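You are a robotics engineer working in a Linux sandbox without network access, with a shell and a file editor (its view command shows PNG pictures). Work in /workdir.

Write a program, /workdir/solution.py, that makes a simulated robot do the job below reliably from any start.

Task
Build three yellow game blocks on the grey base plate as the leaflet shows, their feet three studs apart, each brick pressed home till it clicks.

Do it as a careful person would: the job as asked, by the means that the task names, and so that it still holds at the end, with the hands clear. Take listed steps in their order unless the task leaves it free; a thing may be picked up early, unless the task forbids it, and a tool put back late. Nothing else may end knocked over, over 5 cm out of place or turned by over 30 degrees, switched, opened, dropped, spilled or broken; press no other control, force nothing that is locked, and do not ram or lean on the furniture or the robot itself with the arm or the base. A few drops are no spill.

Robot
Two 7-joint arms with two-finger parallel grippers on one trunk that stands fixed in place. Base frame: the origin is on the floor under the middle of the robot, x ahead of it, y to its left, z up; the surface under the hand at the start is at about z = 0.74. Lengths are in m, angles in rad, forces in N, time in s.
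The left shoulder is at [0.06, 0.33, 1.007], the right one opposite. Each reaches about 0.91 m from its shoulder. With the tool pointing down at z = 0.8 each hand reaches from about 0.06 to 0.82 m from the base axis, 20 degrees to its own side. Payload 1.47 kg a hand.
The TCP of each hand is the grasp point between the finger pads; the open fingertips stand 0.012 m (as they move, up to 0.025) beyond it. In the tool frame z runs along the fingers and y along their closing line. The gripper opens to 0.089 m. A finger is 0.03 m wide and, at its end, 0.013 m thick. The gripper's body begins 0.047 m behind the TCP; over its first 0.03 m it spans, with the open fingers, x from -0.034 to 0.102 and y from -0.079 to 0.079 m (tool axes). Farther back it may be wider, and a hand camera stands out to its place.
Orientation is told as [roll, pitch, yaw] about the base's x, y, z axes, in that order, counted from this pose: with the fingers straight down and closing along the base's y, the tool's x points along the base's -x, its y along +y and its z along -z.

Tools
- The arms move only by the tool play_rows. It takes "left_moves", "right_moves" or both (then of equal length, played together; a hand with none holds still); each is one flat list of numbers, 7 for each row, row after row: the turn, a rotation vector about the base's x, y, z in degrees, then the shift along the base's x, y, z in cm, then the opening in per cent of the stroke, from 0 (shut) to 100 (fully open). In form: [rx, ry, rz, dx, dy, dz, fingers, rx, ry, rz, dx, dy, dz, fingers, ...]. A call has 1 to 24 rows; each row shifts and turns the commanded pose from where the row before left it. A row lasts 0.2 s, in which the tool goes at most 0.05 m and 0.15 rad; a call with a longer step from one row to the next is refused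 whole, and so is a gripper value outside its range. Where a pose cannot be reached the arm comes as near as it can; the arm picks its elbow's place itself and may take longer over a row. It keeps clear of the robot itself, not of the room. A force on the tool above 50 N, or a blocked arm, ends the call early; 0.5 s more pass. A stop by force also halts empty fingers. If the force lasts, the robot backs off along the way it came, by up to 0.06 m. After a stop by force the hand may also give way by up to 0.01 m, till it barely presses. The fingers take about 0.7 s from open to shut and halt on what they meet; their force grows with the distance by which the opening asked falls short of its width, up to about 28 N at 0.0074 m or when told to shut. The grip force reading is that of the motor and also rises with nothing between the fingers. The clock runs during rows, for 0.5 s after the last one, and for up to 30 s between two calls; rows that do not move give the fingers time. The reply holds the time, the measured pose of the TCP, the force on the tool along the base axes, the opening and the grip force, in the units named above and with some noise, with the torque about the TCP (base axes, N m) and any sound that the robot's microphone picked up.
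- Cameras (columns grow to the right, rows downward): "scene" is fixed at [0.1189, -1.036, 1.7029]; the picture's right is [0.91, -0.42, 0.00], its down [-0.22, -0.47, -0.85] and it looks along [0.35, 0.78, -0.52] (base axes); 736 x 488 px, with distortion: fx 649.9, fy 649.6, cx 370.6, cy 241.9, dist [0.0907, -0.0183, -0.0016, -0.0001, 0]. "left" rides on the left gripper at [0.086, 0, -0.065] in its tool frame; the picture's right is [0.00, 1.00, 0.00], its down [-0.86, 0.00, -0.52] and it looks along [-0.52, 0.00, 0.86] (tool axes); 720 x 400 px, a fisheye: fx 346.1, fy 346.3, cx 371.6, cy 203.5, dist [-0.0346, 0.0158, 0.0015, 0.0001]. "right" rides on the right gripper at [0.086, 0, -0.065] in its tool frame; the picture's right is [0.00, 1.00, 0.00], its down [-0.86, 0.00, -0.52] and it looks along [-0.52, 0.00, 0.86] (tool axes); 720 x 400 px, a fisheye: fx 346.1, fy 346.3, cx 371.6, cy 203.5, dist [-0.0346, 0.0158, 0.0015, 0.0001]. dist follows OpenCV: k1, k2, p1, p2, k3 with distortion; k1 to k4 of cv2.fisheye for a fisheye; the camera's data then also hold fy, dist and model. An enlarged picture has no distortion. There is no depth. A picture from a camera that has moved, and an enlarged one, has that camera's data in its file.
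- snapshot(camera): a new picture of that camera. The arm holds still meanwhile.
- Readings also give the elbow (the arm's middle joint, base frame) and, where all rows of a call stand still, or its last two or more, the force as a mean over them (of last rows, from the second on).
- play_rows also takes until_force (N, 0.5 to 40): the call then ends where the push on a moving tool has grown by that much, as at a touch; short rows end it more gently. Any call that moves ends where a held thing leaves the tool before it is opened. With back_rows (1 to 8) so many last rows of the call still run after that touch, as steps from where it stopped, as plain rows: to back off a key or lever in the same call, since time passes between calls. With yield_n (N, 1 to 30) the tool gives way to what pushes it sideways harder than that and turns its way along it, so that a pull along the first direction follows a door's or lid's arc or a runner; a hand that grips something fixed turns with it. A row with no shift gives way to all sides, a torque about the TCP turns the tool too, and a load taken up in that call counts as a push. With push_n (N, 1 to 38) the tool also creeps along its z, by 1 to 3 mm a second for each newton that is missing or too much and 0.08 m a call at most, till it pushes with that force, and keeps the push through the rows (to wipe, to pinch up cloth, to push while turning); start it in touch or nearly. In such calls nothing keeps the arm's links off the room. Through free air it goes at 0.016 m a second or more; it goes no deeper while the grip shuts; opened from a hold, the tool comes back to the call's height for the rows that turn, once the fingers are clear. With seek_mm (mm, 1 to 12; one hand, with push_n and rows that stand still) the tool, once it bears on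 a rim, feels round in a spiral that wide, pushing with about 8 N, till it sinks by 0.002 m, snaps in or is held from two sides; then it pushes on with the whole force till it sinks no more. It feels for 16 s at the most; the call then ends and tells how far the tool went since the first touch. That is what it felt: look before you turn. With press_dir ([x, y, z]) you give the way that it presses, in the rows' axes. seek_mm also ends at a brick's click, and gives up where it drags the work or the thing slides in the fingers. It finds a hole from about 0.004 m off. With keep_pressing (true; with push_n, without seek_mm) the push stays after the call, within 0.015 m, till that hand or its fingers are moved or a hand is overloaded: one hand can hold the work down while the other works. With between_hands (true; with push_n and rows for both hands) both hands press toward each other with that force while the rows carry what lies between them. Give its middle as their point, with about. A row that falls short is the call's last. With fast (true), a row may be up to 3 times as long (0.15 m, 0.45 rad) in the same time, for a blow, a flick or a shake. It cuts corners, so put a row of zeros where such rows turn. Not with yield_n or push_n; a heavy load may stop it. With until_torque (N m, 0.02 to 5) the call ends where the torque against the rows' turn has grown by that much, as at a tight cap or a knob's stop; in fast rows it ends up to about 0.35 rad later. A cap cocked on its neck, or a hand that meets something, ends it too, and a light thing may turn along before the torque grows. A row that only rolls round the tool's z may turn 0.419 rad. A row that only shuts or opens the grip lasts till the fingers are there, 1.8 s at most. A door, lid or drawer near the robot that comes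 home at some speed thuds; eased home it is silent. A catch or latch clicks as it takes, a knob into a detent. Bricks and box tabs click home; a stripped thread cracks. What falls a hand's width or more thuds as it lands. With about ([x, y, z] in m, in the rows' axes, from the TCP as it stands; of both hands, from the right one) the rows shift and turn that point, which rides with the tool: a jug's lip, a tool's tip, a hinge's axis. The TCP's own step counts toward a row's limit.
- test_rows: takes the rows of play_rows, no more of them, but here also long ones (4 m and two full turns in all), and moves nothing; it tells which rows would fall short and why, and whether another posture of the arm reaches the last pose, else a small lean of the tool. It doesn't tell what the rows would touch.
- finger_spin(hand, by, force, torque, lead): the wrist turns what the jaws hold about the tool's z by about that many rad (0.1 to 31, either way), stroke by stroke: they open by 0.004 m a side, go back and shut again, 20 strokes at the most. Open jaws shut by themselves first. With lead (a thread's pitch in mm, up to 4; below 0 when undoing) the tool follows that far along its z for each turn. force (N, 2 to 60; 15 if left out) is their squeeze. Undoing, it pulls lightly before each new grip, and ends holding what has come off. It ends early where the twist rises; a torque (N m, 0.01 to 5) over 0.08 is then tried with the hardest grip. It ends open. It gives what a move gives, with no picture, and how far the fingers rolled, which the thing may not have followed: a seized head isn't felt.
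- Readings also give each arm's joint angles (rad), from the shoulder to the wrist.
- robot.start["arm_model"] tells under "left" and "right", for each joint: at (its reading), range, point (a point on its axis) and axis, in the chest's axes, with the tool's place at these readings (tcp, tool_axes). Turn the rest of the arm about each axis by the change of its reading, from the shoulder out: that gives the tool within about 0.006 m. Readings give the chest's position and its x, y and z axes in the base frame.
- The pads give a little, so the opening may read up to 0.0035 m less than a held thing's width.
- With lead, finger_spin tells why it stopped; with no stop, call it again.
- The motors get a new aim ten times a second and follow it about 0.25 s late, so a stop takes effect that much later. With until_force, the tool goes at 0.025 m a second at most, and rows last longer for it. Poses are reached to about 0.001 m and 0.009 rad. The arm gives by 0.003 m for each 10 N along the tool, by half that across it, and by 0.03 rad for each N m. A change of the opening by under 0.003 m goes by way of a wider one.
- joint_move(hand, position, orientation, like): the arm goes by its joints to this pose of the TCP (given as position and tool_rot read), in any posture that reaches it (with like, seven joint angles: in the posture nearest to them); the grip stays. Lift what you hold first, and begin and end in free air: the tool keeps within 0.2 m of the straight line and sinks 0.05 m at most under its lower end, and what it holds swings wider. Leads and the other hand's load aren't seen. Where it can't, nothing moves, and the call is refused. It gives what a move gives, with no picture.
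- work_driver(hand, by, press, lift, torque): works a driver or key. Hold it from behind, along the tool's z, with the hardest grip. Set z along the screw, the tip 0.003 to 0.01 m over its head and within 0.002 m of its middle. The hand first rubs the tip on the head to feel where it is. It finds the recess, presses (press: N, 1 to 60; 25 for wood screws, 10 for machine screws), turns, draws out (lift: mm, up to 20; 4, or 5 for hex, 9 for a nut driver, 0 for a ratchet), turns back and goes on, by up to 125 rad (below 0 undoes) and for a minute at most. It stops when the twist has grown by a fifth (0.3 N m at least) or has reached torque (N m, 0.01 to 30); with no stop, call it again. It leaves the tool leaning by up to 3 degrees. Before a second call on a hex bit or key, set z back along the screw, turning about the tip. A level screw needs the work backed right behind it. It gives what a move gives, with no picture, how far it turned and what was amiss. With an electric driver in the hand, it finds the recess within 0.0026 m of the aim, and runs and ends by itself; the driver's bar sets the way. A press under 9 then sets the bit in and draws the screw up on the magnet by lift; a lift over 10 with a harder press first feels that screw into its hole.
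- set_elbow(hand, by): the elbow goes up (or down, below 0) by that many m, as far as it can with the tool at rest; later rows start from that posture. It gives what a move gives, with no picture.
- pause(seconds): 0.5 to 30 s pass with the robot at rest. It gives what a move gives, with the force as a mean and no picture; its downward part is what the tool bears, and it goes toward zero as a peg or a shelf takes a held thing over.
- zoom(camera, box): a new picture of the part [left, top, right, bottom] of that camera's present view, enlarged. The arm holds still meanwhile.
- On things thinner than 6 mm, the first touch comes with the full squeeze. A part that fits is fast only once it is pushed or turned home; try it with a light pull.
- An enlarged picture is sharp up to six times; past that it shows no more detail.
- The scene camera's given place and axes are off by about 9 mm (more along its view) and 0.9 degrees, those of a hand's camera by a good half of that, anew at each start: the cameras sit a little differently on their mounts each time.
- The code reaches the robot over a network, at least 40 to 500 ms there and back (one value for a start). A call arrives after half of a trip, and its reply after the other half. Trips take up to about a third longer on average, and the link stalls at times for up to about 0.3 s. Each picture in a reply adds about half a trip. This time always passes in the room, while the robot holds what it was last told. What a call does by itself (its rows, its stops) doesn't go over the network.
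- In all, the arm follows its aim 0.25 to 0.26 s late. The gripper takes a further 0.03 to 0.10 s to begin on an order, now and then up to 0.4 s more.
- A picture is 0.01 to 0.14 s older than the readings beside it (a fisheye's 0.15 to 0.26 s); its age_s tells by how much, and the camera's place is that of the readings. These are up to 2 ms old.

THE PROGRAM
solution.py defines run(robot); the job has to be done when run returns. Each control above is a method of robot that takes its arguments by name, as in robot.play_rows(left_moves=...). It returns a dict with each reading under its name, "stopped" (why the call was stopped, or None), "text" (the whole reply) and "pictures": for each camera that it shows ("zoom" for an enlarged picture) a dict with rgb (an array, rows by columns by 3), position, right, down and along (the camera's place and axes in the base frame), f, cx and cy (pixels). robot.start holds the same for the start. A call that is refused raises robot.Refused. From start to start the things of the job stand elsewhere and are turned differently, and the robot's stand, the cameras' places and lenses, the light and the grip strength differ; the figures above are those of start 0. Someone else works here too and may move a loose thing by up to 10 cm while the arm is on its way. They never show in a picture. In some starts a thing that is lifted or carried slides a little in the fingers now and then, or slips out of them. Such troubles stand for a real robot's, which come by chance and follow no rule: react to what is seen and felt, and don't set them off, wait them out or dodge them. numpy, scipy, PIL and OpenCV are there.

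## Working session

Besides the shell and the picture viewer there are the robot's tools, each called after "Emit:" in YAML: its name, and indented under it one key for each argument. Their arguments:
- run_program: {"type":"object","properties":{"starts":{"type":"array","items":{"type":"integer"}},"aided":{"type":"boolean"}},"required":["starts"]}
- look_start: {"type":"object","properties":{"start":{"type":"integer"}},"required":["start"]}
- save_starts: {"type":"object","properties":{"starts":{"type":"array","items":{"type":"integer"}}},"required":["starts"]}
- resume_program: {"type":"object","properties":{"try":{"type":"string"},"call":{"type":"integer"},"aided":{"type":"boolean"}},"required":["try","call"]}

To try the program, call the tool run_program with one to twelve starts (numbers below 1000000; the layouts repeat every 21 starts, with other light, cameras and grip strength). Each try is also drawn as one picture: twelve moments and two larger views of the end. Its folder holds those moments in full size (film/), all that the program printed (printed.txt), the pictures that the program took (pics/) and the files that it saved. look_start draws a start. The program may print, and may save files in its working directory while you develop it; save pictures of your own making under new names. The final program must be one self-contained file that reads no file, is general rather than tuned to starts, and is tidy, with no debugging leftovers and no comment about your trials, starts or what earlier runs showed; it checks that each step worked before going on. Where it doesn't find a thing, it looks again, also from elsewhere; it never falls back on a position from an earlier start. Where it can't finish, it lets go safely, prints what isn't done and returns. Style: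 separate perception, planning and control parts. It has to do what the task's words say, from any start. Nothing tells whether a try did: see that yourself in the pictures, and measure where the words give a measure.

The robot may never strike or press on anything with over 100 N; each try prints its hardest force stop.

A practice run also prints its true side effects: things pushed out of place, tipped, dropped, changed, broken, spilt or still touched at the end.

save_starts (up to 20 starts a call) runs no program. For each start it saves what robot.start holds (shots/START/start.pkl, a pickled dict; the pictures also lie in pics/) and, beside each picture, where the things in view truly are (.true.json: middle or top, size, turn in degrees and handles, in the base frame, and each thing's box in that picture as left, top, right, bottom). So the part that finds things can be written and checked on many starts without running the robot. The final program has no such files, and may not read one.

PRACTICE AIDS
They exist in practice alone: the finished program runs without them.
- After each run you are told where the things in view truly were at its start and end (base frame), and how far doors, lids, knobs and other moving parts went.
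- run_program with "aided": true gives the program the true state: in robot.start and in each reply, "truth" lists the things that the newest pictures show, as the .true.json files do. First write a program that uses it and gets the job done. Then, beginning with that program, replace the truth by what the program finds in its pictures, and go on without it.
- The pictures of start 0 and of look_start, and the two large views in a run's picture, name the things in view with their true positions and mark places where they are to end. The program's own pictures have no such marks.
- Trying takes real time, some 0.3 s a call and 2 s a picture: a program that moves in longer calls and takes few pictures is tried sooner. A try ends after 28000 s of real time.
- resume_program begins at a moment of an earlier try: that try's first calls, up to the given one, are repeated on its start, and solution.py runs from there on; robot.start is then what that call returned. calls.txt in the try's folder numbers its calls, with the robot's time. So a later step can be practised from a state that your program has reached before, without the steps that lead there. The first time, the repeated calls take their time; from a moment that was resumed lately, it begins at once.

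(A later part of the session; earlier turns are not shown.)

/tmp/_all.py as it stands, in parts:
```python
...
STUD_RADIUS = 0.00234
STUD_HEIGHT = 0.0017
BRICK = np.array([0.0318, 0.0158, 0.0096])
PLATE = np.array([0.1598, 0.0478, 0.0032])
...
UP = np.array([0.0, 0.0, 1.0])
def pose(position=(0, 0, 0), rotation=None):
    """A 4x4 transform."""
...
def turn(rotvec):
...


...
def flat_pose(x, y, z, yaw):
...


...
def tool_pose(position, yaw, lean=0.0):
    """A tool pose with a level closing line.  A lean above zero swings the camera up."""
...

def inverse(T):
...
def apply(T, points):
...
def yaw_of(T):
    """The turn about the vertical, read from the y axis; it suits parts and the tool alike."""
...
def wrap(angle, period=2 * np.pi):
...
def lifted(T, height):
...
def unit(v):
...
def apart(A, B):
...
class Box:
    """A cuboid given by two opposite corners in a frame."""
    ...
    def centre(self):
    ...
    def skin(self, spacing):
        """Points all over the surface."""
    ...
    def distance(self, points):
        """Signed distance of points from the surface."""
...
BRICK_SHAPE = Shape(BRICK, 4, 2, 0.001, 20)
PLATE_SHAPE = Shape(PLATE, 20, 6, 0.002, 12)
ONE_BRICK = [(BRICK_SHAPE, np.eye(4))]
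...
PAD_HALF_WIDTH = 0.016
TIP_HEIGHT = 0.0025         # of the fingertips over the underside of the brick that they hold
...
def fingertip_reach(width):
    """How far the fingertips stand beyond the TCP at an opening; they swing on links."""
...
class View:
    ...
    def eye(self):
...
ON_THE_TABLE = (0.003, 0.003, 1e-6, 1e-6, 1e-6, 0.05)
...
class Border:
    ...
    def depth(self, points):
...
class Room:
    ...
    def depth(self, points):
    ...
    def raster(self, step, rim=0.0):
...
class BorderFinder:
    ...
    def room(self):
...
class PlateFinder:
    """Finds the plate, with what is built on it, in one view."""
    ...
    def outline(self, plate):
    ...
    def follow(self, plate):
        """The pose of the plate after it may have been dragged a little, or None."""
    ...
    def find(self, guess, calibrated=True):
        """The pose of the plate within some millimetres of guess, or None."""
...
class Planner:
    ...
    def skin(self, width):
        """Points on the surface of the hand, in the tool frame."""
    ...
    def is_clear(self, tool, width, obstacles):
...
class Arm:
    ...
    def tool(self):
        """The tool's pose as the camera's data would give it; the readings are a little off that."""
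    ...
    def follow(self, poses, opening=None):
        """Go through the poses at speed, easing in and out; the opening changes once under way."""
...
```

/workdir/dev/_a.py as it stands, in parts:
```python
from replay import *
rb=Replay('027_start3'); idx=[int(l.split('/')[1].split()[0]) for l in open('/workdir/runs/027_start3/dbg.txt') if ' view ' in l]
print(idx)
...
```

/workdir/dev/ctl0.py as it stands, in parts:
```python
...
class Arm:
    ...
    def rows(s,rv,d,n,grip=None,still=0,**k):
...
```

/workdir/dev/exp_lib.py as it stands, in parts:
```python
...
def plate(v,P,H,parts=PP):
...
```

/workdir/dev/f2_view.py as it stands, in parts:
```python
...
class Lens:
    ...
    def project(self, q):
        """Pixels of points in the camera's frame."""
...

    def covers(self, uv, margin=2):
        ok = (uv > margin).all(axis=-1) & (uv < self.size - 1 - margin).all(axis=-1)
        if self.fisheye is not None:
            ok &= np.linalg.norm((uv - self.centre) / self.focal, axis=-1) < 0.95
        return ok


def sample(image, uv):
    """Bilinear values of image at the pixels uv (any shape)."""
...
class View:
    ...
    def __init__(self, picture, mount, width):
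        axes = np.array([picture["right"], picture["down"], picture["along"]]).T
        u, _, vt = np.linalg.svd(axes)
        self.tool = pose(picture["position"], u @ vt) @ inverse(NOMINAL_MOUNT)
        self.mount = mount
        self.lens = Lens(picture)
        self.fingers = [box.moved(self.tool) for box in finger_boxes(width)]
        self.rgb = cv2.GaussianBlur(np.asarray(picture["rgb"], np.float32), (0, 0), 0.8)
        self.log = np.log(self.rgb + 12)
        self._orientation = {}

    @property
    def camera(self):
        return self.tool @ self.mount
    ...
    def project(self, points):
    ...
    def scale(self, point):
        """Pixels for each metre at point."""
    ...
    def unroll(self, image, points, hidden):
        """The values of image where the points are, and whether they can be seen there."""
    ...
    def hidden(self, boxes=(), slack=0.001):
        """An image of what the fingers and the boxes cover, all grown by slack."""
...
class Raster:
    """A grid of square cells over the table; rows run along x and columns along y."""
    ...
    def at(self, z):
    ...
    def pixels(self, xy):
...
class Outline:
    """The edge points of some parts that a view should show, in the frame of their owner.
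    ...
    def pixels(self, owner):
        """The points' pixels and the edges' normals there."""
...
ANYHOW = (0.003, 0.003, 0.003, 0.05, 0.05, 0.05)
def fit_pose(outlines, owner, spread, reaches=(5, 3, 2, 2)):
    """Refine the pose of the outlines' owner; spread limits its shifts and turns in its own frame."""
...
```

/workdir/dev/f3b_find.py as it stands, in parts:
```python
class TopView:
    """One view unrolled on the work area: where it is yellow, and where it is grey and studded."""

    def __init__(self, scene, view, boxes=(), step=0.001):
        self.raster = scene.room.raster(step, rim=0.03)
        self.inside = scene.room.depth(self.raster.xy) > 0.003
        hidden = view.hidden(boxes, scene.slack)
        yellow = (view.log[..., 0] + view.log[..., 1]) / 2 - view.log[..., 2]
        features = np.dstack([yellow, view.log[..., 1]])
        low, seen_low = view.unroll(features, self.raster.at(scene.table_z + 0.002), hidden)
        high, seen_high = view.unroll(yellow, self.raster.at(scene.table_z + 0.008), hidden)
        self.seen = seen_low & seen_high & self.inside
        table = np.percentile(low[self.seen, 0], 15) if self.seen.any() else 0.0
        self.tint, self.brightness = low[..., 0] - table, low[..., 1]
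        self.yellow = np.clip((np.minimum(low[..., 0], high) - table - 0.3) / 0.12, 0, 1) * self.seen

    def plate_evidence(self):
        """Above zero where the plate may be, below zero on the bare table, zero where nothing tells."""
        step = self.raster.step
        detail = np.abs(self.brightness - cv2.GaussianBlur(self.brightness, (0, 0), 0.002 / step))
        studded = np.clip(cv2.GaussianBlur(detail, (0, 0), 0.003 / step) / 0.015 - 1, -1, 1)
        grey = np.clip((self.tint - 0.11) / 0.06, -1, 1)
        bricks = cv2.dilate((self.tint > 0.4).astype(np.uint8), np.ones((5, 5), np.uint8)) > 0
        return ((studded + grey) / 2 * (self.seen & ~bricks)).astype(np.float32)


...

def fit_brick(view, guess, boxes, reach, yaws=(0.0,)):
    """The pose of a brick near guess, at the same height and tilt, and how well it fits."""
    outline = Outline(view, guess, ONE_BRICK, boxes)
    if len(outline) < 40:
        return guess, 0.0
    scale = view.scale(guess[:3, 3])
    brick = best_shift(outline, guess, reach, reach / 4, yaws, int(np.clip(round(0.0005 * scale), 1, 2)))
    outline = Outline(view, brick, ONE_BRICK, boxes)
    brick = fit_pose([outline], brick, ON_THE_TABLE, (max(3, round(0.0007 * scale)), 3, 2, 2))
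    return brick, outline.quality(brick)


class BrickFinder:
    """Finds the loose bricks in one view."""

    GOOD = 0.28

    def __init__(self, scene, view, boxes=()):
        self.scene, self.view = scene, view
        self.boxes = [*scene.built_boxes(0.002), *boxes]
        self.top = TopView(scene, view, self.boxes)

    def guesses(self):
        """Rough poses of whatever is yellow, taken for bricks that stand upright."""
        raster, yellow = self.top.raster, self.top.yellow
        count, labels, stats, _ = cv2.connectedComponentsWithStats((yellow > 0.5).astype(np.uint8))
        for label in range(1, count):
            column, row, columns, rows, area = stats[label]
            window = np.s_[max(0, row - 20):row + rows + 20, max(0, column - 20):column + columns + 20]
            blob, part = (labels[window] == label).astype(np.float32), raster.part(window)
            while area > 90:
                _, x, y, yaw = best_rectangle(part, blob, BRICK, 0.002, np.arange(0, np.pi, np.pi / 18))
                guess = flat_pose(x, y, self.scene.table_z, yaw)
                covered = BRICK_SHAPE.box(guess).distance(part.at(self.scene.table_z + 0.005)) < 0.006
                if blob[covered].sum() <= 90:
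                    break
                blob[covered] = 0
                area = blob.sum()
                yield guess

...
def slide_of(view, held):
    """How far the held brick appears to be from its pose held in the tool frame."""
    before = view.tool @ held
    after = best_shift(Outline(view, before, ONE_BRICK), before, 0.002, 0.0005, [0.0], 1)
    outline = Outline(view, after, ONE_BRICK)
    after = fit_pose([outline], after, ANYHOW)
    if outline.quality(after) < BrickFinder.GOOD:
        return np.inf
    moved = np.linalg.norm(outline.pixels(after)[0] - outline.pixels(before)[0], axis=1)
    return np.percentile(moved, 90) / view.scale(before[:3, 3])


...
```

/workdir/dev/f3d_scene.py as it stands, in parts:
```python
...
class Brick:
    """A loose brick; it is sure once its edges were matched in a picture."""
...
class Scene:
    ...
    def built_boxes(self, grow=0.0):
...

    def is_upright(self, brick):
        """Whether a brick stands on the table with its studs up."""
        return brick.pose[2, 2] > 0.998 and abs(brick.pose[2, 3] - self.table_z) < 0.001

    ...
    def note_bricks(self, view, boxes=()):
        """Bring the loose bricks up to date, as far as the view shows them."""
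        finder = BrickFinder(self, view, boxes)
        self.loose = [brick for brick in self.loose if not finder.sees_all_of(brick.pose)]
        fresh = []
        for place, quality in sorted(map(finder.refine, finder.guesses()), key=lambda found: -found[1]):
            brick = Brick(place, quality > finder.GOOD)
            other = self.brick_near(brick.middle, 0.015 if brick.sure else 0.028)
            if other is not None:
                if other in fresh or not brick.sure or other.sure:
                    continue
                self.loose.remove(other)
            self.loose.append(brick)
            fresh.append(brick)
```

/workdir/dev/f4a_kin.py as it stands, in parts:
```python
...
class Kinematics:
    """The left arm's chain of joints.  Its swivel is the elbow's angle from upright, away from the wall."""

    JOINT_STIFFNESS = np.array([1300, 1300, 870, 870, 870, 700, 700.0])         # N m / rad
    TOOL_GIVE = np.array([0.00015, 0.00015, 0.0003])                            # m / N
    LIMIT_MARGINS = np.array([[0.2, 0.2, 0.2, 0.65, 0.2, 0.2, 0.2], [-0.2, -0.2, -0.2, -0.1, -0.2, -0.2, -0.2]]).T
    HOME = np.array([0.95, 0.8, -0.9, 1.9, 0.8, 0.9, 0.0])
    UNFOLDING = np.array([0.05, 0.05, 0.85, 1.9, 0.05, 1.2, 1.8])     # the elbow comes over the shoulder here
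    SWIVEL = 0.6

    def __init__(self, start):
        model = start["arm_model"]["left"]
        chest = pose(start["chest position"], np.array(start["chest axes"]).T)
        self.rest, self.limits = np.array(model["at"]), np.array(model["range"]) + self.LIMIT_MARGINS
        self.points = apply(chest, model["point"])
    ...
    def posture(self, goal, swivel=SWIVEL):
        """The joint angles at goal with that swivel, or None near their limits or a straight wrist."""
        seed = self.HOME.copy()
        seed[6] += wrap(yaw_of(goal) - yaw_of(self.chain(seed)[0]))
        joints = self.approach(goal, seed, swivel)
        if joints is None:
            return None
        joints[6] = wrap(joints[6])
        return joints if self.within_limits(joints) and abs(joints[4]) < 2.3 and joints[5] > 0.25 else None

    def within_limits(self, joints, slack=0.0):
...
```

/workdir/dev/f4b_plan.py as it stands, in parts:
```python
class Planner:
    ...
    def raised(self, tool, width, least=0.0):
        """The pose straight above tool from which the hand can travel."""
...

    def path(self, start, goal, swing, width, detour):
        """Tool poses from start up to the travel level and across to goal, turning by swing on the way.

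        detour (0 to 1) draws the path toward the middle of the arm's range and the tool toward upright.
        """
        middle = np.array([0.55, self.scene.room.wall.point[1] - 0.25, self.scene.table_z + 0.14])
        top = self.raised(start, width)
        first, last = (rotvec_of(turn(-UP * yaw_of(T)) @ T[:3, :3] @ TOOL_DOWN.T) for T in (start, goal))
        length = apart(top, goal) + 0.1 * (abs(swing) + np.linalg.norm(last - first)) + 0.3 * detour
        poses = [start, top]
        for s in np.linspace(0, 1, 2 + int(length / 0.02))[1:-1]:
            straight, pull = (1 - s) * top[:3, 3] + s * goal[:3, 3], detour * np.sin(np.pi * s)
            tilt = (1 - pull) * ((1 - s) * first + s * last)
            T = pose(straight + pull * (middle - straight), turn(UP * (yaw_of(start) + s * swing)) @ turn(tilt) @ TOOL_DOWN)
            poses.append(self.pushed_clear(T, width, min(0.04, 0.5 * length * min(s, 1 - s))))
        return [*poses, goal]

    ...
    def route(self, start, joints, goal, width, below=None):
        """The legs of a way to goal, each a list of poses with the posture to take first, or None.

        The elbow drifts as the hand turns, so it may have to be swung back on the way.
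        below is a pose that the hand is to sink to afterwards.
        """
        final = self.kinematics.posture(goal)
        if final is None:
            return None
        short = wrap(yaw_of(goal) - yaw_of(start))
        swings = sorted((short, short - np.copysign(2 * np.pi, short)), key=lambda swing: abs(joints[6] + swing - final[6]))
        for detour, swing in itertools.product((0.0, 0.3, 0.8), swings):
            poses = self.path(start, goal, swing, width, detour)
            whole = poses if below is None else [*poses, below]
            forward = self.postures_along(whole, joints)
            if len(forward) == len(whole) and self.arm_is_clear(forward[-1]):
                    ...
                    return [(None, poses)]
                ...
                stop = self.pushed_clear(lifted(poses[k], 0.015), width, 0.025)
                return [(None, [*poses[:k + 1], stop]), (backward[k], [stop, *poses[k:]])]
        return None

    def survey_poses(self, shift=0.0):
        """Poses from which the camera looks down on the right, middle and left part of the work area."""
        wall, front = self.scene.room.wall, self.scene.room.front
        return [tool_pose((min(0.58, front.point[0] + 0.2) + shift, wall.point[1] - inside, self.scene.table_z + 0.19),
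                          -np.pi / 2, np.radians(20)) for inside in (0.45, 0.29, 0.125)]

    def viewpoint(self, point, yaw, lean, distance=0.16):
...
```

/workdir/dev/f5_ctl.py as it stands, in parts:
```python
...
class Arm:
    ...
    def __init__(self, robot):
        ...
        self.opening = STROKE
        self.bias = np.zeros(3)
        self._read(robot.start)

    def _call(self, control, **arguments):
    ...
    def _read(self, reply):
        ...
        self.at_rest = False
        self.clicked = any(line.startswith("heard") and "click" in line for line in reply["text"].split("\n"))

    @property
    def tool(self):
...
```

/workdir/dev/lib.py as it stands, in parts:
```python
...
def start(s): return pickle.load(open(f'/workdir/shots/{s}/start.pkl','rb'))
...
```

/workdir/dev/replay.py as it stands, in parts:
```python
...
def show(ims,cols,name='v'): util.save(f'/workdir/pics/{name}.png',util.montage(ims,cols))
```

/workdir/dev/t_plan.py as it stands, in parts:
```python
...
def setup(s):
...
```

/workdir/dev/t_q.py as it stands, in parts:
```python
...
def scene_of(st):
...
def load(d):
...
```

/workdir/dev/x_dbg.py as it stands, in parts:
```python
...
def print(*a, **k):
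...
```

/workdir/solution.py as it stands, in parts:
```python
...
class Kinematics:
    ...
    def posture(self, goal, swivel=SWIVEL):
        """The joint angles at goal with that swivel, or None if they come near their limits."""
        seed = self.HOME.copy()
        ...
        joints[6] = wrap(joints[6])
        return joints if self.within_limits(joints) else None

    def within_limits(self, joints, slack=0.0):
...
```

```bash
cd /workdir/dev; python3 - <<'E'
p='f4a_kin.py'; s=open(p).read()
s=s.replace('''        return joints if self.within_limits(joints) and abs(joints[4]) < 2.3 and joints[5] > 0.25 else None
''','''        return joints if self.within_limits(joints) else None
''').replace("or None near their limits or a straight wrist.","or None if they come near their limits.")
s=s.replace('''    LIMIT_MARGINS = np.array([[0.2, 0.2, 0.2, 0.65, 0.2, 0.2, 0.2], [-0.2, -0.2, -0.2, -0.1, -0.2, -0.2, -0.2]]).T
''','''    LIMIT_MARGINS = np.array([[0.2, 0.2, 0.2, 0.65, 0.75, 1.9, 0.2],            # they keep elbow and wrist bent
                              [-0.2, -0.2, -0.2, -0.1, -0.75, -0.2, -0.2]]).T
''')
open(p,'w').write(s)
p='f4b_plan.py'; s=open(p).read()
s=s.replace('''        middle = np.array([0.55, self.scene.room.wall.point[1] - 0.25, self.scene.table_z + 0.14])
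        top = self.raised(start, width)
''','''        middle, top = self.open_air(), self.raised(start, width)
''')
s=s.replace('''    def path(self, start''','''    def open_air(self):
        """A point in the middle of the arm's range, far from everything."""
        return np.array([0.55, self.scene.room.wall.point[1] - 0.3, self.scene.table_z + 0.16])

    def path(self, start''')
s=s.replace('''                return [(None, [*poses[:k + 1], stop]), (backward[k], [stop, *poses[k:]])]
        return None
''','''                return [(None, [*poses[:k + 1], stop]), (backward[k], [stop, *poses[k:]])]
        return None

    def way_out(self, start, width):
        """The legs of a way from any posture to the usual one in the open air."""
        middle = lifted(tool_pose(self.open_air(), -np.pi), 0.06)
        return [(None, self.path(start, pose(middle[:3, 3], start[:3, :3]), 0.0, width, 0.0)),
                (self.kinematics.posture(middle), [middle, tool_pose(self.open_air(), -np.pi)])]
''')
open(p,'w').write(s)
E
(python3 t_route.py 1 6 11 17 4 | cut -c1-250 | tail -12) & python3 t_route.py 2 3 8 12 14 | cut -c1-250 | tail -12; wait; python3 -c "
from t_plan import *
kin=setup(1)[0]; print(kin.limits.T, kin.posture(tool_pose((0.55,0.2,0.96),-np.pi)))"
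```

```text
4 from [0.524 0.281 0.768] [-134.   60.] [ 1.5  0.9 -1.1  2.4 -1.2  0.3  2.7] to [0.596 0.286 0.812] [60.  0.] [ 1.   0.7 -1.   1.9  0.8  1.  -2.5] out True in True
1 300 82.30532097816467
3 from [0.476 0.29  0.768] [140.  60.] [ 0.7  0.4 -0.9  2.7  2.2  1.2 -2.8] to [0.621 0.361 0.812] [-71.   0.] [ 0.7  0.8 -1.   1.8  0.7  1.   1.4] out False in True
3 from [0.478 0.288 0.771] [140.  45.] [ 1.3  0.6 -1.3  2.7  2.1  1.  -2.4] to [0.458 0.24  0.798] [-130.   60.] [ 1.8  0.7 -1.1  2.5 -0.9  0.6  2.5] out True in True
2 300 86.58828210830688
[[-2.854 -1.825 -2.854  0.598 -2.304  0.242 -2.854]
 [ 2.854  1.859  2.854  3.059  2.304  2.907  2.854]] [ 1.473  0.544 -1.442  1.874  0.572  1.246 -0.15 ]
```

```bash
cd /workdir/dev; python3 - <<'E'
p='f2_view.py'; s=open(p).read()
s=s.replace('''    def covers(self, uv, margin=2):''','''    def rays(self, uv):
        """Directions in the camera's frame for pixels of an enlarged picture."""
        return np.column_stack([(uv - self.centre) / self.focal, np.ones(len(uv))])

    def covers(self, uv, margin=2):''')
s=s.replace('''        self._orientation = {}

    @property
    def camera''','''        self.yellowness = (self.log[..., 0] + self.log[..., 1]) / 2 - self.log[..., 2]
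        self._orientation = {}

    @property
    def camera''')
open(p,'w').write(s)

p='f3b_find.py'; s=open(p).read()
s=s.replace('''        yellow = (view.log[..., 0] + view.log[..., 1]) / 2 - view.log[..., 2]
        features = np.dstack([yellow, view.log[..., 1]])
''','''        features = np.dstack([view.yellowness, view.log[..., 1]])
''').replace("view.unroll(yellow, self.raster","view.unroll(view.yellowness, self.raster")
s=s.replace('''        table = np.percentile(low[self.seen, 0], 15) if self.seen.any() else 0.0
        self.tint, self.brightness = low[..., 0] - table, low[..., 1]
        self.yellow = np.clip((np.minimum(low[..., 0], high) - table - 0.3) / 0.12, 0, 1) * self.seen
''','''        self.table_tint = np.percentile(low[self.seen, 0], 15) if self.seen.any() else 0.0
        self.tint, self.brightness = low[..., 0] - self.table_tint, low[..., 1]
        self.yellow = (np.minimum(low[..., 0], high) - self.table_tint > self.YELLOW) & self.seen
''')
s=s.replace('''and where it is grey and studded."""

''','''and where it is grey and studded."""

    YELLOW = 0.36

''')
s=s.replace('''        raster, yellow = self.top.raster, self.top.yellow
        count, labels, stats, _ = cv2.connectedComponentsWithStats((yellow > 0.5).astype(np.uint8))''','''        raster = self.top.raster
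        count, labels, stats, _ = cv2.connectedComponentsWithStats(self.top.yellow.astype(np.uint8))''')
s=s.replace('''def fit_brick(view, guess, boxes, reach, yaws=(0.0,)):''','''GOOD_FIT = 0.4


def brick_quality(outline, brick):
    """How well a brick's edges fit; where its studs are large enough to tell, they have to fit too."""
    quality = outline.quality(brick, ~outline.on_stud)
    if outline.view.scale(brick[:3, 3]) * STUD_RADIUS > 6 and outline.on_stud.sum() > 30:
        quality = min(quality, 2 * outline.quality(brick, outline.on_stud))
    return quality


def fit_brick(view, guess, boxes, reach, yaws=(0.0,)):''')
s=s.replace("    return brick, outline.quality(brick)\n","    return brick, brick_quality(outline, brick)\n")
s=s.replace('''    GOOD = 0.28

''','').replace("if outline.quality(after) < BrickFinder.GOOD:","if brick_quality(outline, after) < GOOD_FIT:")
open(p,'w').write(s)

p='f3d_scene.py'; s=open(p).read()
s=s.replace('''    def is_upright(self, brick):''','''    def plate_gap(self, points):
        """How far points are beside the plate; below zero they are over it."""
        return Box((*-PLATE[:2] / 2, -1), (*PLATE[:2] / 2, 1), self.plate).distance(points)

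    def floor(self, raster):
        """For each cell the height of the table, of the plate, or of what is built on it."""
        floor = np.full(raster.xy.shape[:2], self.table_z, np.float32)
        for box in (PLATE_SHAPE.box(self.plate, studs=True), *self.built_boxes()):
            inside = box.distance(raster.at(box.centre[2])) < -0.001
            floor[inside] = np.maximum(floor[inside], box.centre[2] + box.half[2])
        return floor

    def is_upright(self, brick):''')
s=s.replace('''            brick = Brick(place, quality > finder.GOOD)
''','''            beside_plate = self.plate_gap(BRICK_SHAPE.box(place).skin(0.004)).min() > -0.001
            brick = Brick(place, quality > GOOD_FIT and beside_plate)
''')
open(p,'w').write(s)
E
cat > f3e_stray.py <<'E'


class StrayFinder:
    """Finds bricks in any pose, from the yellow in some enlarged views that nothing known explains."""

    HALF = (BRICK + UP * STUD_HEIGHT / 2) / 2
    MARKS = Box(-HALF, HALF).skin(0.0081)
    FAR = 0.004                 # a larger misfit counts no more than this

    def __init__(self, scene, views, point, radius):
        self.scene, self.views = scene, views
        self.raster = Raster(point[:2] - radius - 0.03, point[:2] + radius + 0.03, 0.001)
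        self.floor = scene.floor(self.raster)
        self.random = np.random.default_rng(0)
        self.known = [*scene.built_boxes(0.0005),
                      *(BRICK_SHAPE.box(brick.pose, 0.002, studs=True) for brick in scene.loose)]
        self.yellow, self.off_yellow = [], []
        for view in views:
            yellow = (view.yellowness - TopView(scene, view).table_tint > TopView.YELLOW) | (view.rgb[..., 0] > 240)
            possible = (yellow | (view.hidden() > 0)).astype(np.uint8)
            self.yellow.append(yellow)
            self.off_yellow.append(cv2.distanceTransform(1 - possible, cv2.DIST_L2, 3) / view.scale(point))
        cells = self.raster.at(0)[::3, ::3].reshape(-1, 3)
        cells = cells[(np.linalg.norm(cells[:, :2] - point[:2], axis=1) < radius) & (scene.room.depth(cells) > 0.003)]
        cells[:, 2] = sample(self.floor, self.raster.pixels(cells[:, :2]))
        self.places = np.concatenate([cells + UP * height for height in (0.005, 0.009, 0.013)])

    def unexplained(self):
        """For each view, an image that is 1 where it is yellow for no known reason."""
        images = []
        for view, yellow in zip(self.views, self.yellow):
            image = (yellow & (view.hidden(self.known, 0.0005) == 0)).astype(np.uint8)
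            images.append(cv2.morphologyEx(image, cv2.MORPH_OPEN, np.ones((4, 4), np.uint8)))
        return images

    def seed(self, images):
        """A point inside an unexplained brick, or None."""
        votes = np.zeros(len(self.places))
        for view, image, off in zip(self.views, images, self.off_yellow):
            uv = view.project(self.places)
            near = cv2.GaussianBlur(image.astype(np.float32), (0, 0), 0.003 * view.scale(self.places[0]))
            seen = view.lens.covers(uv)
            votes += np.where(seen, np.sqrt(sample(near, uv)) - sample(off, uv) / 0.001, -0.5)
        return self.places[votes.argmax()] if votes.max() > 0.35 * len(self.views) else None

    def grazing_rays(self, images, seed):
        """Origins and directions of rays that touch the rim of the unexplained yellow near seed."""
        origins, directions = [], []
        for view, image in zip(self.views, images):
            uv = np.argwhere(image > cv2.erode(image, np.ones((3, 3), np.uint8)))[:, ::-1]
            uv = uv[np.linalg.norm(uv - view.project(seed), axis=1) < 0.028 * view.scale(seed)]
            rays = view.lens.rays(uv[self.random.permutation(len(uv))[:40]]) @ view.camera[:3, :3].T
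            directions.extend(rays)
            origins.extend([view.eye] * len(rays))
        return np.array(origins), np.array(directions)

    def misfits(self, middles, turns, rays):
        """For each candidate: how far it stands out of the yellow, leaves yellow uncovered, and floats."""
        marks = middles[:, None] + self.MARKS @ turns.transpose(0, 2, 1)
        outside = np.mean([np.minimum(sample(off, view.project(marks)), self.FAR).mean(axis=1)
                           for view, off in zip(self.views, self.off_yellow)], axis=0)
        afloat = np.abs((marks[..., 2] - sample(self.floor, self.raster.pixels(marks[..., :2]))).min(axis=1))
        origins, directions = (rays[0] - middles[:, None]) @ turns, rays[1] @ turns
        j, k = [1, 2, 0], [2, 0, 1]
        passes = (np.abs(np.cross(origins, directions)) - self.HALF[j] * np.abs(directions[..., k])
                  - self.HALF[k] * np.abs(directions[..., j])) / (np.hypot(directions[..., j], directions[..., k]) + 1e-9)
        return 3 * outside + np.clip(passes.max(axis=2), 0, self.FAR).mean(axis=1) + 0.1 * afloat

    def candidates(self, seed, rays):
        """A few different poses that fit the yellow, bred from many random ones."""
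        random, count = self.random, 2400
        faces = Rotation.from_rotvec(np.pi / 2 * np.array([(0, 0, 0), (1, 0, 0), (0, 1, 0)]))[random.choice([0, 0, 1, 1, 2], count)]
        turns = (Rotation.from_rotvec(UP * random.uniform(0, np.pi, (count, 1))) * faces).as_matrix()
        middles = np.tile(seed, (count, 1))
        for spread in 0.8 ** np.arange(14):
            sizes = spread * random.uniform(0, 1, (len(middles), 1)) * (np.arange(len(middles)) >= 120)[:, None]
            middles = middles + 0.007 * sizes * random.normal(size=middles.shape)
            turns = Rotation.from_rotvec(0.6 * sizes * random.normal(size=middles.shape)).as_matrix() @ turns
            best = np.tile(np.argsort(self.misfits(middles, turns, rays))[:120], 12)
            middles, turns = middles[best], turns[best]
        chosen = []
        for middle, R in zip(middles[:120], turns[:120]):
            if all(np.linalg.norm(middle - m) > 0.0015 or np.abs(np.diag(R.T @ r)).min() < 0.99 for m, r in chosen):
                chosen.append((middle, R))
        return [pose(middle, R @ turn([flip, 0, 0])) @ pose(-UP * self.HALF[2]) for middle, R in chosen[:3] for flip in (0, np.pi)]

    def refined(self, guess):
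        """The evidence of the edges for a brick near guess, and that brick."""
        place = guess
        for reaches in ((8, 5, 3), (4, 3, 2, 2)):
            outlines = [o for o in (Outline(view, place, ONE_BRICK, self.known) for view in self.views) if len(o) > 10]
            if len(outlines) < 2:
                return -np.inf, Brick(guess, False)
            place = fit_pose(outlines, place, ANYHOW, reaches)
        agreement = np.concatenate([o.agreement(place) for o in outlines])
        sure = agreement.mean() > GOOD_FIT and len(agreement) > 200
        return (agreement - 0.2).sum(), Brick(place if sure else guess, sure)

    def bricks(self, most):
        """The bricks found, one after another."""
        for _ in range(most):
            images = self.unexplained()
            seed = self.seed(images)
            if seed is None:
                return
            _, brick = max(map(self.refined, self.candidates(seed, self.grazing_rays(images, seed))), key=lambda found: found[0])
            self.known.append(BRICK_SHAPE.box(brick.pose, 0.001, studs=True))
            yield brick
E
cat > t_stray.py <<'E'
from t_q import *
from replay import overlay,show
st,states,pics=load('027_start3'); ims=[]
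byn={k+1:p for k,p in enumerate(pics)}
for nums,pt in (((3,4,5),(0.560,0.283)),((24,25,26),(0.54,0.38)),((29,30,31),(0.76,0.50))):
    sc=scene_of(st); sc.built=[]; views=[byn[n][2] for n in nums]
    sc.plate=flat_pose(0.555,0.288,sc.table_z,np.radians(91))
    P=PlateFinder(sc,views[0]).find(sc.plate); print(P is not None)
    if P is not None: sc.plate=P
    t0=time.time(); f=StrayFinder(sc,views,np.array([*pt,sc.table_z]),0.06); B=list(f.bricks(6)); print(time.time()-t0)
    for b in B: print(b.sure,b.middle*1000,'tilt %.0f'%np.degrees(np.arccos(b.pose[2,2])),'yaw %.0f'%np.degrees(np.arctan2(b.pose[1,0],b.pose[0,0])))
    for v in views:
        im=cv2.convertScaleAbs(v.rgb.clip(0,255).astype(np.uint8),alpha=1.2)
        for b in B:
            o=Outline(v,b.pose,ONE_BRICK)
            for p in o.pixels(b.pose)[0]: cv2.circle(im,(int(round(p[0])),int(round(p[1]))),1,(0,0,255) if b.sure else (255,0,0),-1)
        ims.append(cv2.resize(im,(520,520),interpolation=cv2.INTER_AREA))
show(ims,3)
E
python3 t_stray.py
```

```text
True
13.084095001220703
True [586.84 290.22 747.23] tilt 19 yaw 108
False [559.47 287.62 753.45] tilt 168 yaw 35
True [548.33 231.35 748.06] tilt 0 yaw 91
True [576.62 226.22 749.67] tilt 1 yaw 93
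True [547.63 344.61 749.5 ] tilt 1 yaw 91
True [565.75 338.59 749.65] tilt 0 yaw 93
True
10.689610719680786
True [565.48 338.56 749.85] tilt 1 yaw 93
True [524.63 333.41 747.38] tilt 20 yaw 97
True [493.09 374.91 744.86] tilt 0 yaw 144
True [539.43 388.99 747.37] tilt 85 yaw 31
True [547.16 343.81 749.82] tilt 0 yaw 91
False
2.575352430343628
True [798.03 510.29 745.  ] tilt 0 yaw 37
```

View /workdir/pics/v.png

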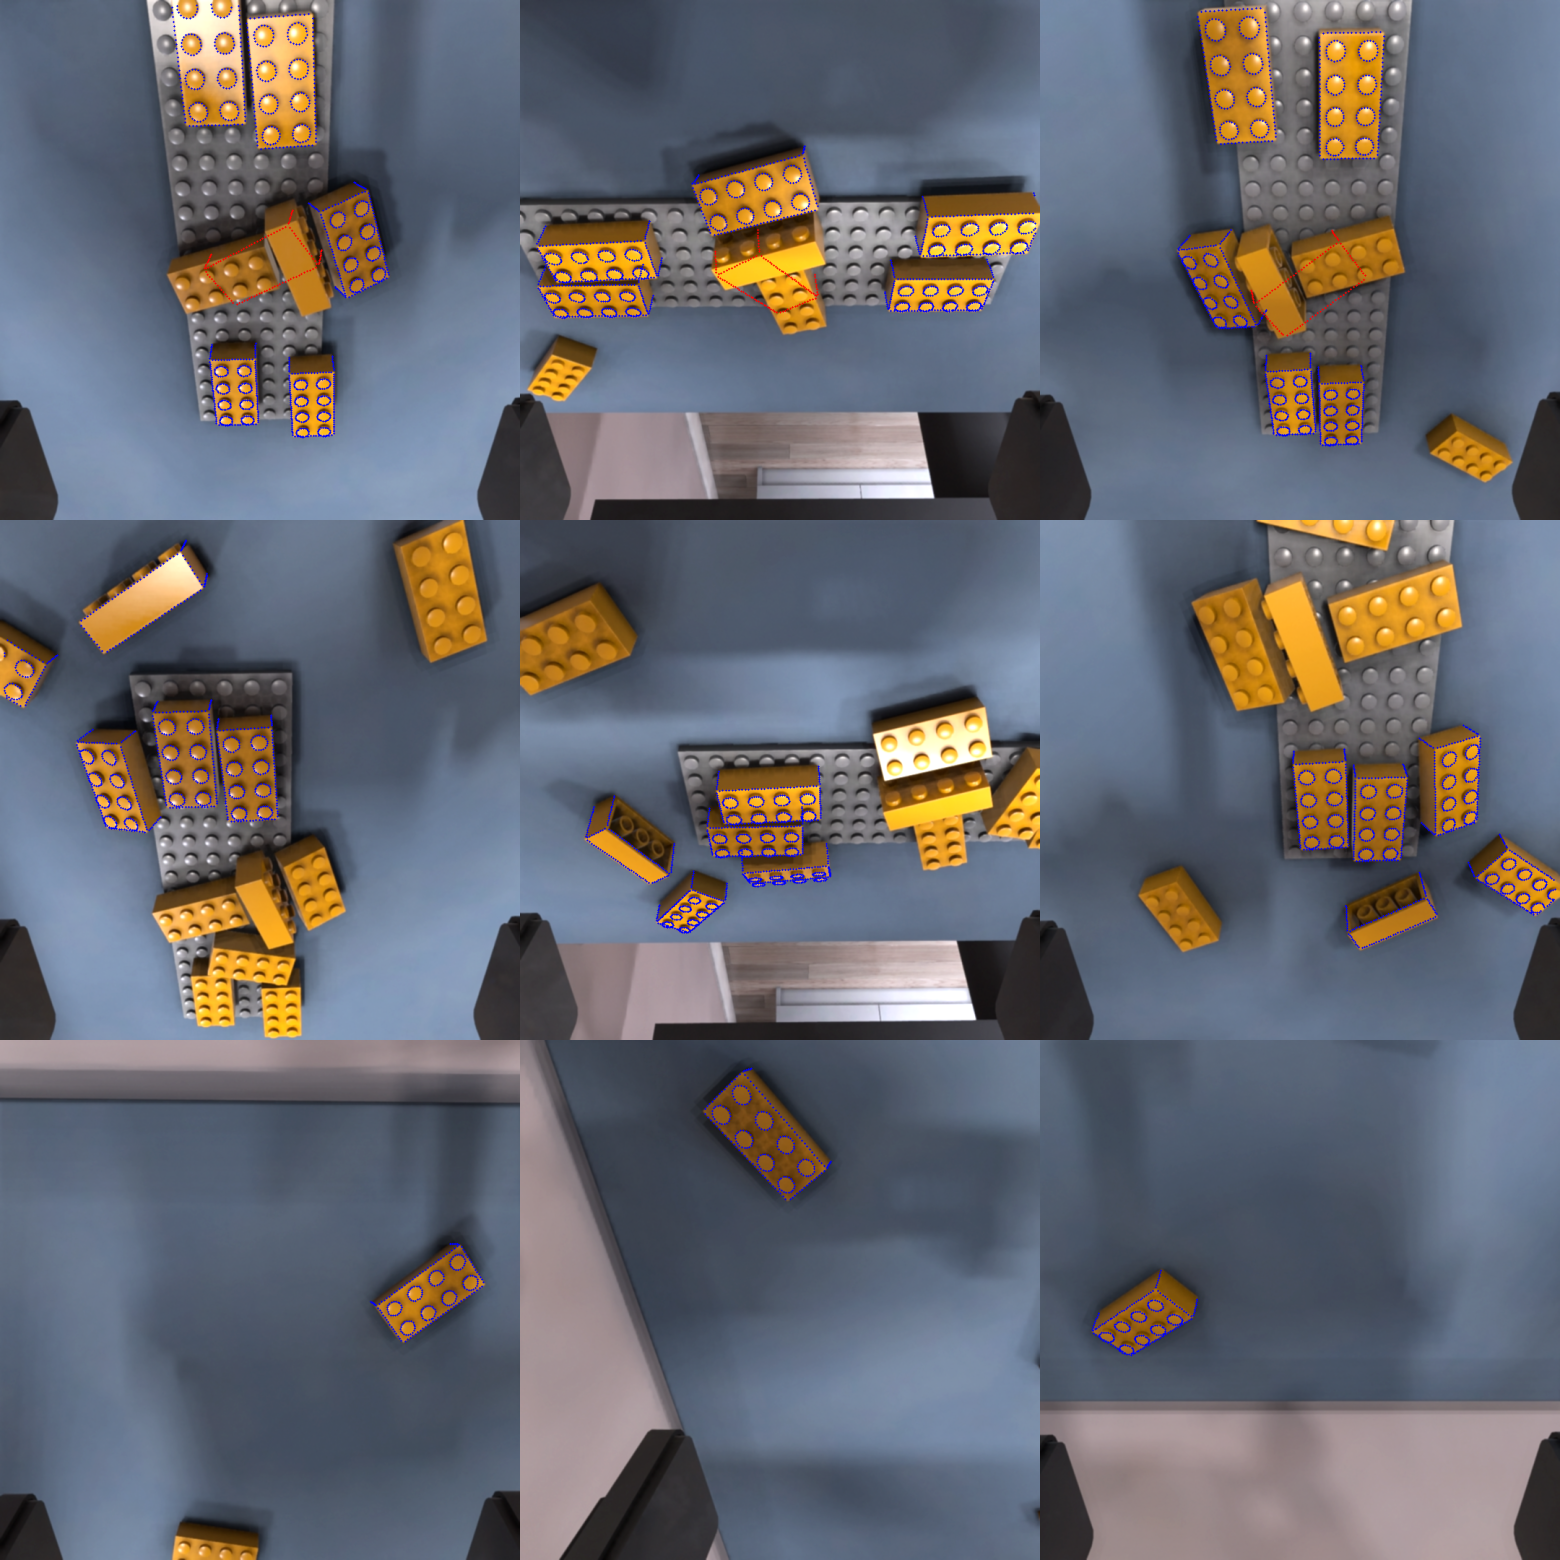

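```bash
cd /workdir/dev; cat > t_bias.py <<'E'
from t_q import *
def bias(d):
    st,states,pics=load(d); rows=[]
    for i,n,v,r in pics:
        if n!='zoom' or i<min(states): continue
        s=states[max(k for k in states if k<i)]; nxt=[k for k in states if k>i]
        if not s['built'] or not nxt: continue
        sc=scene_of(s); boxes=[]
        if s['hold']: boxes=[BRICK_SHAPE.box(v.tool@s['hold'][0],0.002,studs=True)]
        elif s['perched'] is not None: boxes=[BRICK_SHAPE.box(lifted(sc.plate@s['perched'],0.0014),0.0015,studs=True)]
        else: continue
        P=PlateFinder(sc,v,boxes).follow(states[min(nxt)]['plate'])
        if P is None: continue
        sc.plate=P; o=Outline(v,P,[(PLATE_SHAPE,np.eye(4))],boxes+sc.built_boxes(0.0015))
        if len(o)<300: continue
        P=fit_pose([o],P,ON_THE_TABLE,(3,2,2)); sc.plate=P; bb=sc.built_boxes(0.0002)
        for k,slot in enumerate(sc.built):
            T=P@slot; ob=Outline(v,T,ONE_BRICK,boxes+bb[:k]+bb[k+1:])
            if ob.on_stud.sum()<120: continue
            row=[]
            for which in (slice(None),ob.on_stud,~ob.on_stud):
                import copy; o2=copy.copy(ob); o2.points,o2.tangents=ob.points[which],ob.tangents[which]
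                B=fit_pose([o2],T,ON_THE_TABLE,(3,2,2)); sight=apply(T,UP*0.0105)-v.eye; h=np.hypot(*sight[:2]); e=(B-T)[:2,3]
                row+=[e@sight[:2]/h*1000,np.cross(sight/h,[*e,0])[2]*1000]
            rows.append((i,k,h/-sight[2],v.scale(T[:3,3])/1000,*row))
    a=np.array(rows); a=a[a[:,3]>4]
    print(d,len(a),'tan',a[:,2].mean().round(2),'away/side all,studs,body',np.median(a[:,4:],axis=0),'sd',a[:,4:].std(axis=0))
    for k in np.unique(a[:,1]): b=a[a[:,1]==k]; print('  ',int(k),len(b),b[:,2].mean().round(2),np.median(b[:,4:],axis=0))
for d in sys.argv[1:]: bias(d)
E
python3 t_bias.py 026_start3
```

```text
Traceback (most recent call last):
  File "/workdir/dev/t_bias.py", line 29, in <module>
    for d in sys.argv[1:]: bias(d)
                           ~~~~^^^
  File "/workdir/dev/t_bias.py", line 6, in bias
    s=states[max(k for k in states if k<i)]; nxt=[k for k in states if k>i]
             ~~~^^^^^^^^^^^^^^^^^^^^^^^^^^
ValueError: max() iterable argument is empty
```

```bash
cd /workdir/dev; sed -i 's/i<min(states): continue/i<=min(states): continue/' t_bias.py; python3 t_bias.py 026_start3 2>&1 | grep -v Deprec | grep -v "row+="
```

```text
026_start3 9 tan 0.86 away/side all,studs,body [ 0.024  0.007  0.009 -0.01   0.045  0.003] sd [0.063 0.02  0.071 0.029 0.068 0.043]
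   0 2 0.92 [ 0.087 -0.018  0.072 -0.05   0.059 -0.01 ]
   1 3 0.68 [0.014 0.013 0.005 0.018 0.02  0.003]
   2 3 1.24 [ 0.05   0.01   0.039 -0.01   0.106  0.021]
   3 1 0.12 [ 0.058 -0.044  0.075 -0.01   0.045 -0.019]
```

```bash
cd /workdir/dev; cat > f4c_pick.py <<'E'


@dataclass
class Style:
    """How the hand meets a brick."""
    axis: int = 0           # the brick's axis along the closing line: 0 for its ends, 1 for its sides
    offset: float = 0.0     # of the brick from the middle of the pads, as a part of its width
    lean: float = 0.0       # of the tool
    skew: float = 0.0       # of the closing line against the brick
    rise: float = 0.0       # of the fingertips over their usual height

    @property
    def cost(self):
        return 0.16 * abs(self.offset) + 0.3 * abs(self.lean) + (1.5 - self.axis) * abs(self.skew) + 50 * self.rise


@dataclass
class Grasp:
    """A way to take a brick: the tool's pose, the opening on the way down, and the width gripped."""
    brick: Brick
    tool: np.ndarray
    opening: float
    span: float
    cost: float = 0.0

    @property
    def held(self):
        """The brick's pose in the tool frame once the fingers have squared it."""
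        held = inverse(self.tool) @ self.brick.pose
        axis = np.abs(held[1, :3]).argmax()
        line = held[:3, axis] * np.sign(held[1, axis])
        angle = np.arccos(min(1.0, line[1]))
        middle = pose(apply(held, UP * BRICK[2] / 2))
        return middle @ pose(rotation=turn(np.cross(line, (0, 1, 0)) / np.sinc(angle / np.pi))) @ inverse(middle) @ held


class GraspPlanner:
    """Chooses which brick to take and how, and where the tool is when it puts the brick down.

    Building needs the brick's ends and an upright tool; the largest offset leaves the pads clear of a
    brick beside the held one.  For moving a brick out of an awkward place any grasp will do.
    """

    BUILDING = [Style(offset=offset) for offset in (0.0, 0.33, -0.33, 0.66, -0.66)]
    MOVING = [Style(axis, offset, np.radians(lean), np.radians(skew), rise)
              for axis in (0, 1) for skew in (0, 12, -12, 25, -25)
              for offset, lean in ((0, 0), (0.66, 0), (-0.66, 0), (0, 15), (0, -15), (0, 30), (0, -30), (0.5, 30), (-0.5, -30),
                                   (0, -38), (-0.3, -38), (0, 45), (0.3, 45), (0, 60), (0.25, 60), (0.45, 60))
              for rise in ((0.0,) if lean else (0.0, 0.004))]
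    LEANS = np.radians(np.arange(-38, 61, 7))
    RELEASE_OPENING = 0.040
    LOOK_HEIGHT = 0.045

    def __init__(self, planner):
        self.planner, self.scene = planner, planner.scene
        self.failed = []            # tool poses that led to nothing

    def distrust(self, tool):
        return sum(np.abs(tool - T).max() < 0.03 for T in self.failed)

    # ---- taking a brick

    def grasps(self, brick, styles):
        """The grasps of those styles, whether or not there is room for them."""
        bottom = BRICK_SHAPE.box(brick.pose, studs=True).corners()[:, 2].min()
        for style, flip in itertools.product(styles, (0, np.pi)):
            line, span, width = brick.pose[:3, style.axis], BRICK[style.axis], BRICK[1 - style.axis]
            if abs(line[2]) > 0.35:
                continue
            yaw = np.arctan2(-line[0], line[1]) + flip + style.skew
            R = tool_pose((0, 0, 0), yaw, style.lean)[:3, :3]
            # The pads' lowest corner goes where the part of them that meets the brick is balanced.
            side, slope = (-1 if style.lean > 0 else 1), max(abs(np.tan(style.lean)), 1e-6)
            reach = min(PAD_HALF_WIDTH, 0.0024 * (1 / slope - slope))
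            corner = brick.middle - turn(UP * yaw)[:, 0] * (side * reach - style.offset * width)
            corner[2] = bottom + style.rise + (0.0018 if style.lean else TIP_HEIGHT)
            tool = pose(corner - R @ (side * PAD_HALF_WIDTH, 0, fingertip_reach(span)), R)
            opening = span * np.cos(style.skew) + width * abs(np.sin(style.skew)) + BRICK[2] * abs(line[2])
            cost = style.cost + self.distrust(tool)
            if brick.pose[2, 2] < 0.9:
                cost += self.landing(Grasp(brick, tool, opening, span).held)[1]
            yield Grasp(brick, tool, opening + 0.010, span, cost)
            yield Grasp(brick, tool, opening + 0.006, span, cost + 0.15)

    def look_pose(self, grasp):
        return self.planner.raised(grasp.tool @ pose((0, 0, -self.LOOK_HEIGHT)), grasp.opening)

    def is_possible(self, grasp):
        planner, look = self.planner, self.look_pose(grasp)
        obstacles = planner.obstacles(but=grasp.brick)
        halfway = pose((look - grasp.tool)[:3, 3] / 3) @ grasp.tool
        return (all(planner.is_clear(grasp.tool, width, obstacles) for width in (grasp.opening, grasp.span))
                and planner.is_clear(halfway, grasp.opening, obstacles) and planner.is_clear(look, grasp.opening, [])
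                and planner.reaches(grasp.tool) and planner.reaches(look))

    def cheapest(self, grasps, tool, wanted=lambda grasp: True):
        """The best of the grasps that are possible, for a hand that is now at tool; or None."""
        joints = self.planner.kinematics.posture(tool)
        roll = 0.0 if joints is None else joints[6]

        def cost(grasp):
            return grasp.cost + apart(grasp.tool, tool) + 0.03 * abs(wrap(roll + yaw_of(grasp.tool) - yaw_of(tool)) - roll)

        return next((grasp for grasp in sorted(grasps, key=cost) if self.is_possible(grasp) and wanted(grasp)), None)

    def to_build(self, slot, bricks, tool):
        """A grasp of one of the bricks with which it can go straight to slot, or None."""
        def fits(grasp):
            return any(True for _ in self.seats(slot, grasp.held, self.planner.obstacles(but=grasp.brick)))

        upright = filter(self.scene.is_upright, bricks)
        return self.cheapest((grasp for brick in upright for grasp in self.grasps(brick, self.BUILDING)), tool, fits)

    def to_move(self, bricks, tool):
        """A grasp of one of the bricks that serves to put it elsewhere, or None."""
        return self.cheapest((grasp for brick in bricks for grasp in self.grasps(brick, self.MOVING)), tool)

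    # ---- putting it on the plate

    def seats(self, slot, held, obstacles):
        """The slot turned either way round, as far as the hand can put the held brick there."""
        for seat in (slot, slot @ flat_pose(0, 0, 0, np.pi)):
            tool = lifted(self.scene.plate @ seat @ inverse(held), 0.0015)
            if (all(self.planner.is_clear(tool, width, obstacles) for width in (BRICK[0], self.RELEASE_OPENING))
                    and self.planner.reaches(tool) and self.planner.reaches(self.planner.raised(tool, BRICK[0], 0.02))):
                yield seat

    def is_open(self, slot, obstacles):
        """Whether a brick could be put in slot."""
        brick = Brick(self.scene.plate @ slot)
        return any(True for grasp in self.grasps(brick, self.BUILDING) for _ in self.seats(slot, grasp.held, obstacles))

    # ---- putting it on the table

    def landing(self, held):
        """How to let go of the held brick over the origin so that it best falls on its feet.

        Gives the tool's pose and the risk.  A brick that is upside down first gets onto its side.
        """
        level = np.clip(np.arctan2(held[0, 2], -held[2, 2]), self.LEANS[0], self.LEANS[-1])
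        leans = np.append(self.LEANS, level)
        ups = np.stack([np.sin(leans), 0 * leans, -np.cos(leans)])
        tips = np.array([(side * PAD_HALF_WIDTH, 0, fingertip_reach(BRICK[1])) for side in (-1, 1)])
        lowest = (BRICK_SHAPE.box(held).corners() @ ups).min(axis=0)
        heights = np.maximum(0.0012 - (tips @ ups).min(axis=0), -lowest)
        tilts = np.degrees(np.arccos(np.clip(held[:3, 2] @ ups, -1, 1)))
        risks = np.interp(tilts, (0, 35, 55, 105, 120), (0, 0.3, 1.2, 1.3, 2.5)) + 15 * (heights + lowest)
        k = risks.argmin()
        tool = tool_pose(UP * heights[k], 0.0, leans[k])
        tool[:2, 3] -= apply(tool @ held, UP * BRICK[2] / 2)[:2]
        return tool, risks[k]

    def free_spot(self, held, span, tool):
        """A grasp in reverse that leaves the held brick where it can be taken for building, or None."""
        scene, planner = self.scene, self.planner
        spots = scene.room.raster(0.01).at(scene.table_z).reshape(-1, 3)
        space = np.min([scene.room.depth(spots) - 0.01, *(box.distance(spots) for box in planner.obstacles())], axis=0)
        cost = (np.linalg.norm(spots - tool[:3, 3], axis=1) - 20 * np.minimum(space, 0.05)
                + 5 * np.maximum(0, 0.13 - scene.room.wall.depth(spots)) + 5 * np.maximum(0, spots[:, 0] - 0.66))
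        landing, risk = self.landing(held)
        for k in np.argsort(cost)[:300]:
            for swing in np.radians([0, 45, -45, 90, -90, 135, -135, 180]) if space[k] > 0.022 else ():
                there = flat_pose(*spots[k, :2], scene.table_z, yaw_of(tool) + swing) @ landing
                length = (there @ held)[:3, 0]
                brick = Brick(flat_pose(*spots[k, :2], scene.table_z, np.arctan2(length[1], length[0])), risk < 0.1)
                down = Grasp(brick, there, span + 0.012, span)
                if self.distrust(there) == 0 and self.is_possible(down):
                    if sum(map(self.is_possible, self.grasps(brick, self.BUILDING[3:]))) > 5:
                        return down
        return None

    # ---- shoving a brick that cannot be gripped

    def shoves(self, brick, obstacles):
        """Shifts that take the brick off the plate, each with a cost for what it meets on the way."""
        scene = self.scene
        core = BRICK_SHAPE.box(lifted(brick.pose, 0.001), -0.002).skin(0.006)
        for heading in yaw_of(scene.plate) + np.radians(np.arange(0, 360, 15)):
            way = turn(UP * heading)[:, 0]
            length = next((s for s in np.arange(0.025, 0.2, 0.005) if scene.plate_gap(core + s * way).min() > 0.012), 0.2)
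            trail = core + np.arange(0, length, 0.004)[:, None, None] * way
            jammed = np.min([box.distance(trail) for box in obstacles], axis=0) < 0
            nearer = min(0.05, scene.room.depth(brick.middle) + 0.01) - scene.room.depth(brick.middle + length * way)
            yield length * way, length + 0.05 * jammed.mean(axis=1).sum() + 5 * max(0.0, nearer)

    def stroke(self, brick):
        """The first and the last pose of a stroke of the shut fingertips that shoves the brick, or None."""
        planner, corners = self.planner, BRICK_SHAPE.box(brick.pose, studs=True).corners()
        obstacles, bottom, top = planner.obstacles(but=brick), corners[:, 2].min(), corners[:, 2].max()
        strokes = []
        for shift, cost in self.shoves(brick, obstacles):
            way = unit(shift)
            rear = brick.middle + way * ((corners - brick.middle) @ way).min()
            for quarter, aside, height in itertools.product(range(4), (0, 0.005, -0.005, 0.01, -0.01),
                                                            np.arange(bottom + 0.0025, top - 0.001, 0.002)):
                behind = PAD_HALF_WIDTH + 0.003 if quarter % 2 == 0 else 0.012
                place = rear - behind * way + aside * np.cross(UP, way)
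                first = tool_pose((*place[:2], height + fingertip_reach(0.0)), np.arctan2(way[1], way[0]) + quarter * np.pi / 2)
                extra = 0.01 * (quarter % 2 == 0) + 2 * abs(aside) + 4 * (height - bottom) + self.distrust(first)
                strokes.append((cost + extra, first, shift + 0.005 * way))
        for _, first, shift in sorted(strokes, key=lambda stroke: stroke[0]):
            poses = [pose(part * shift) @ first for part in np.linspace(0, 1, 2 + int(np.linalg.norm(shift) / 0.008))]
            if all(planner.is_clear(T, 0.0, obstacles) for T in poses) and planner.reaches(first) and planner.reaches(poses[-1]):
                return first, poses[-1]
        return None
E
python3 - <<'E'
p='f5_ctl.py'; s=open(p).read()
s=s.replace('''        self.bias = np.zeros(3)
''','''        self.bias = np.zeros(3)
        self.clicks = 0
''')
s=s.replace('''        self.clicked = any(line.startswith("heard") and "click" in line for line in reply["text"].split("\\n"))
''','''        self.clicks += any(line.startswith("heard") and "click" in line for line in reply["text"].split("\\n"))
''')
open(p,'w').write(s)
E
grep -h "heard" ../runs/02[5-7]*/calls.txt | sort | uniq -c | head; python3 - <<'E'
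import pickle,collections
for d in ('026_start3','027_start3','025_start7'):
    log=pickle.load(open(f'/workdir/runs/{d}/log.pkl','rb'))
    print(d,collections.Counter(l for n,k,r in log for l in r['text'].split('\n') if l.startswith('heard')), collections.Counter(str(r.get('stopped'))[:230] for n,k,r in log))
E
```

```text
026_start3 Counter({'heard: click': 10}) Counter({'None': 411, 'stopped in row 3 (left hand): the force on the tool passed its limit at 50 N (the readings are from after the stop); the commanded pose is now the measured one': 2, 'stopped in row 2 (left hand): the force on the tool passed its limit at 50 N (the readings are from after the stop); the commanded pose is now the measured one': 1})
027_start3 Counter({'heard: thud': 1}) Counter({'None': 152})
025_start7 Counter() Counter({'None': 98, 'stopped in row 10 (left hand): the held thing left the tool; the commanded pose is now the measured one': 1})
```

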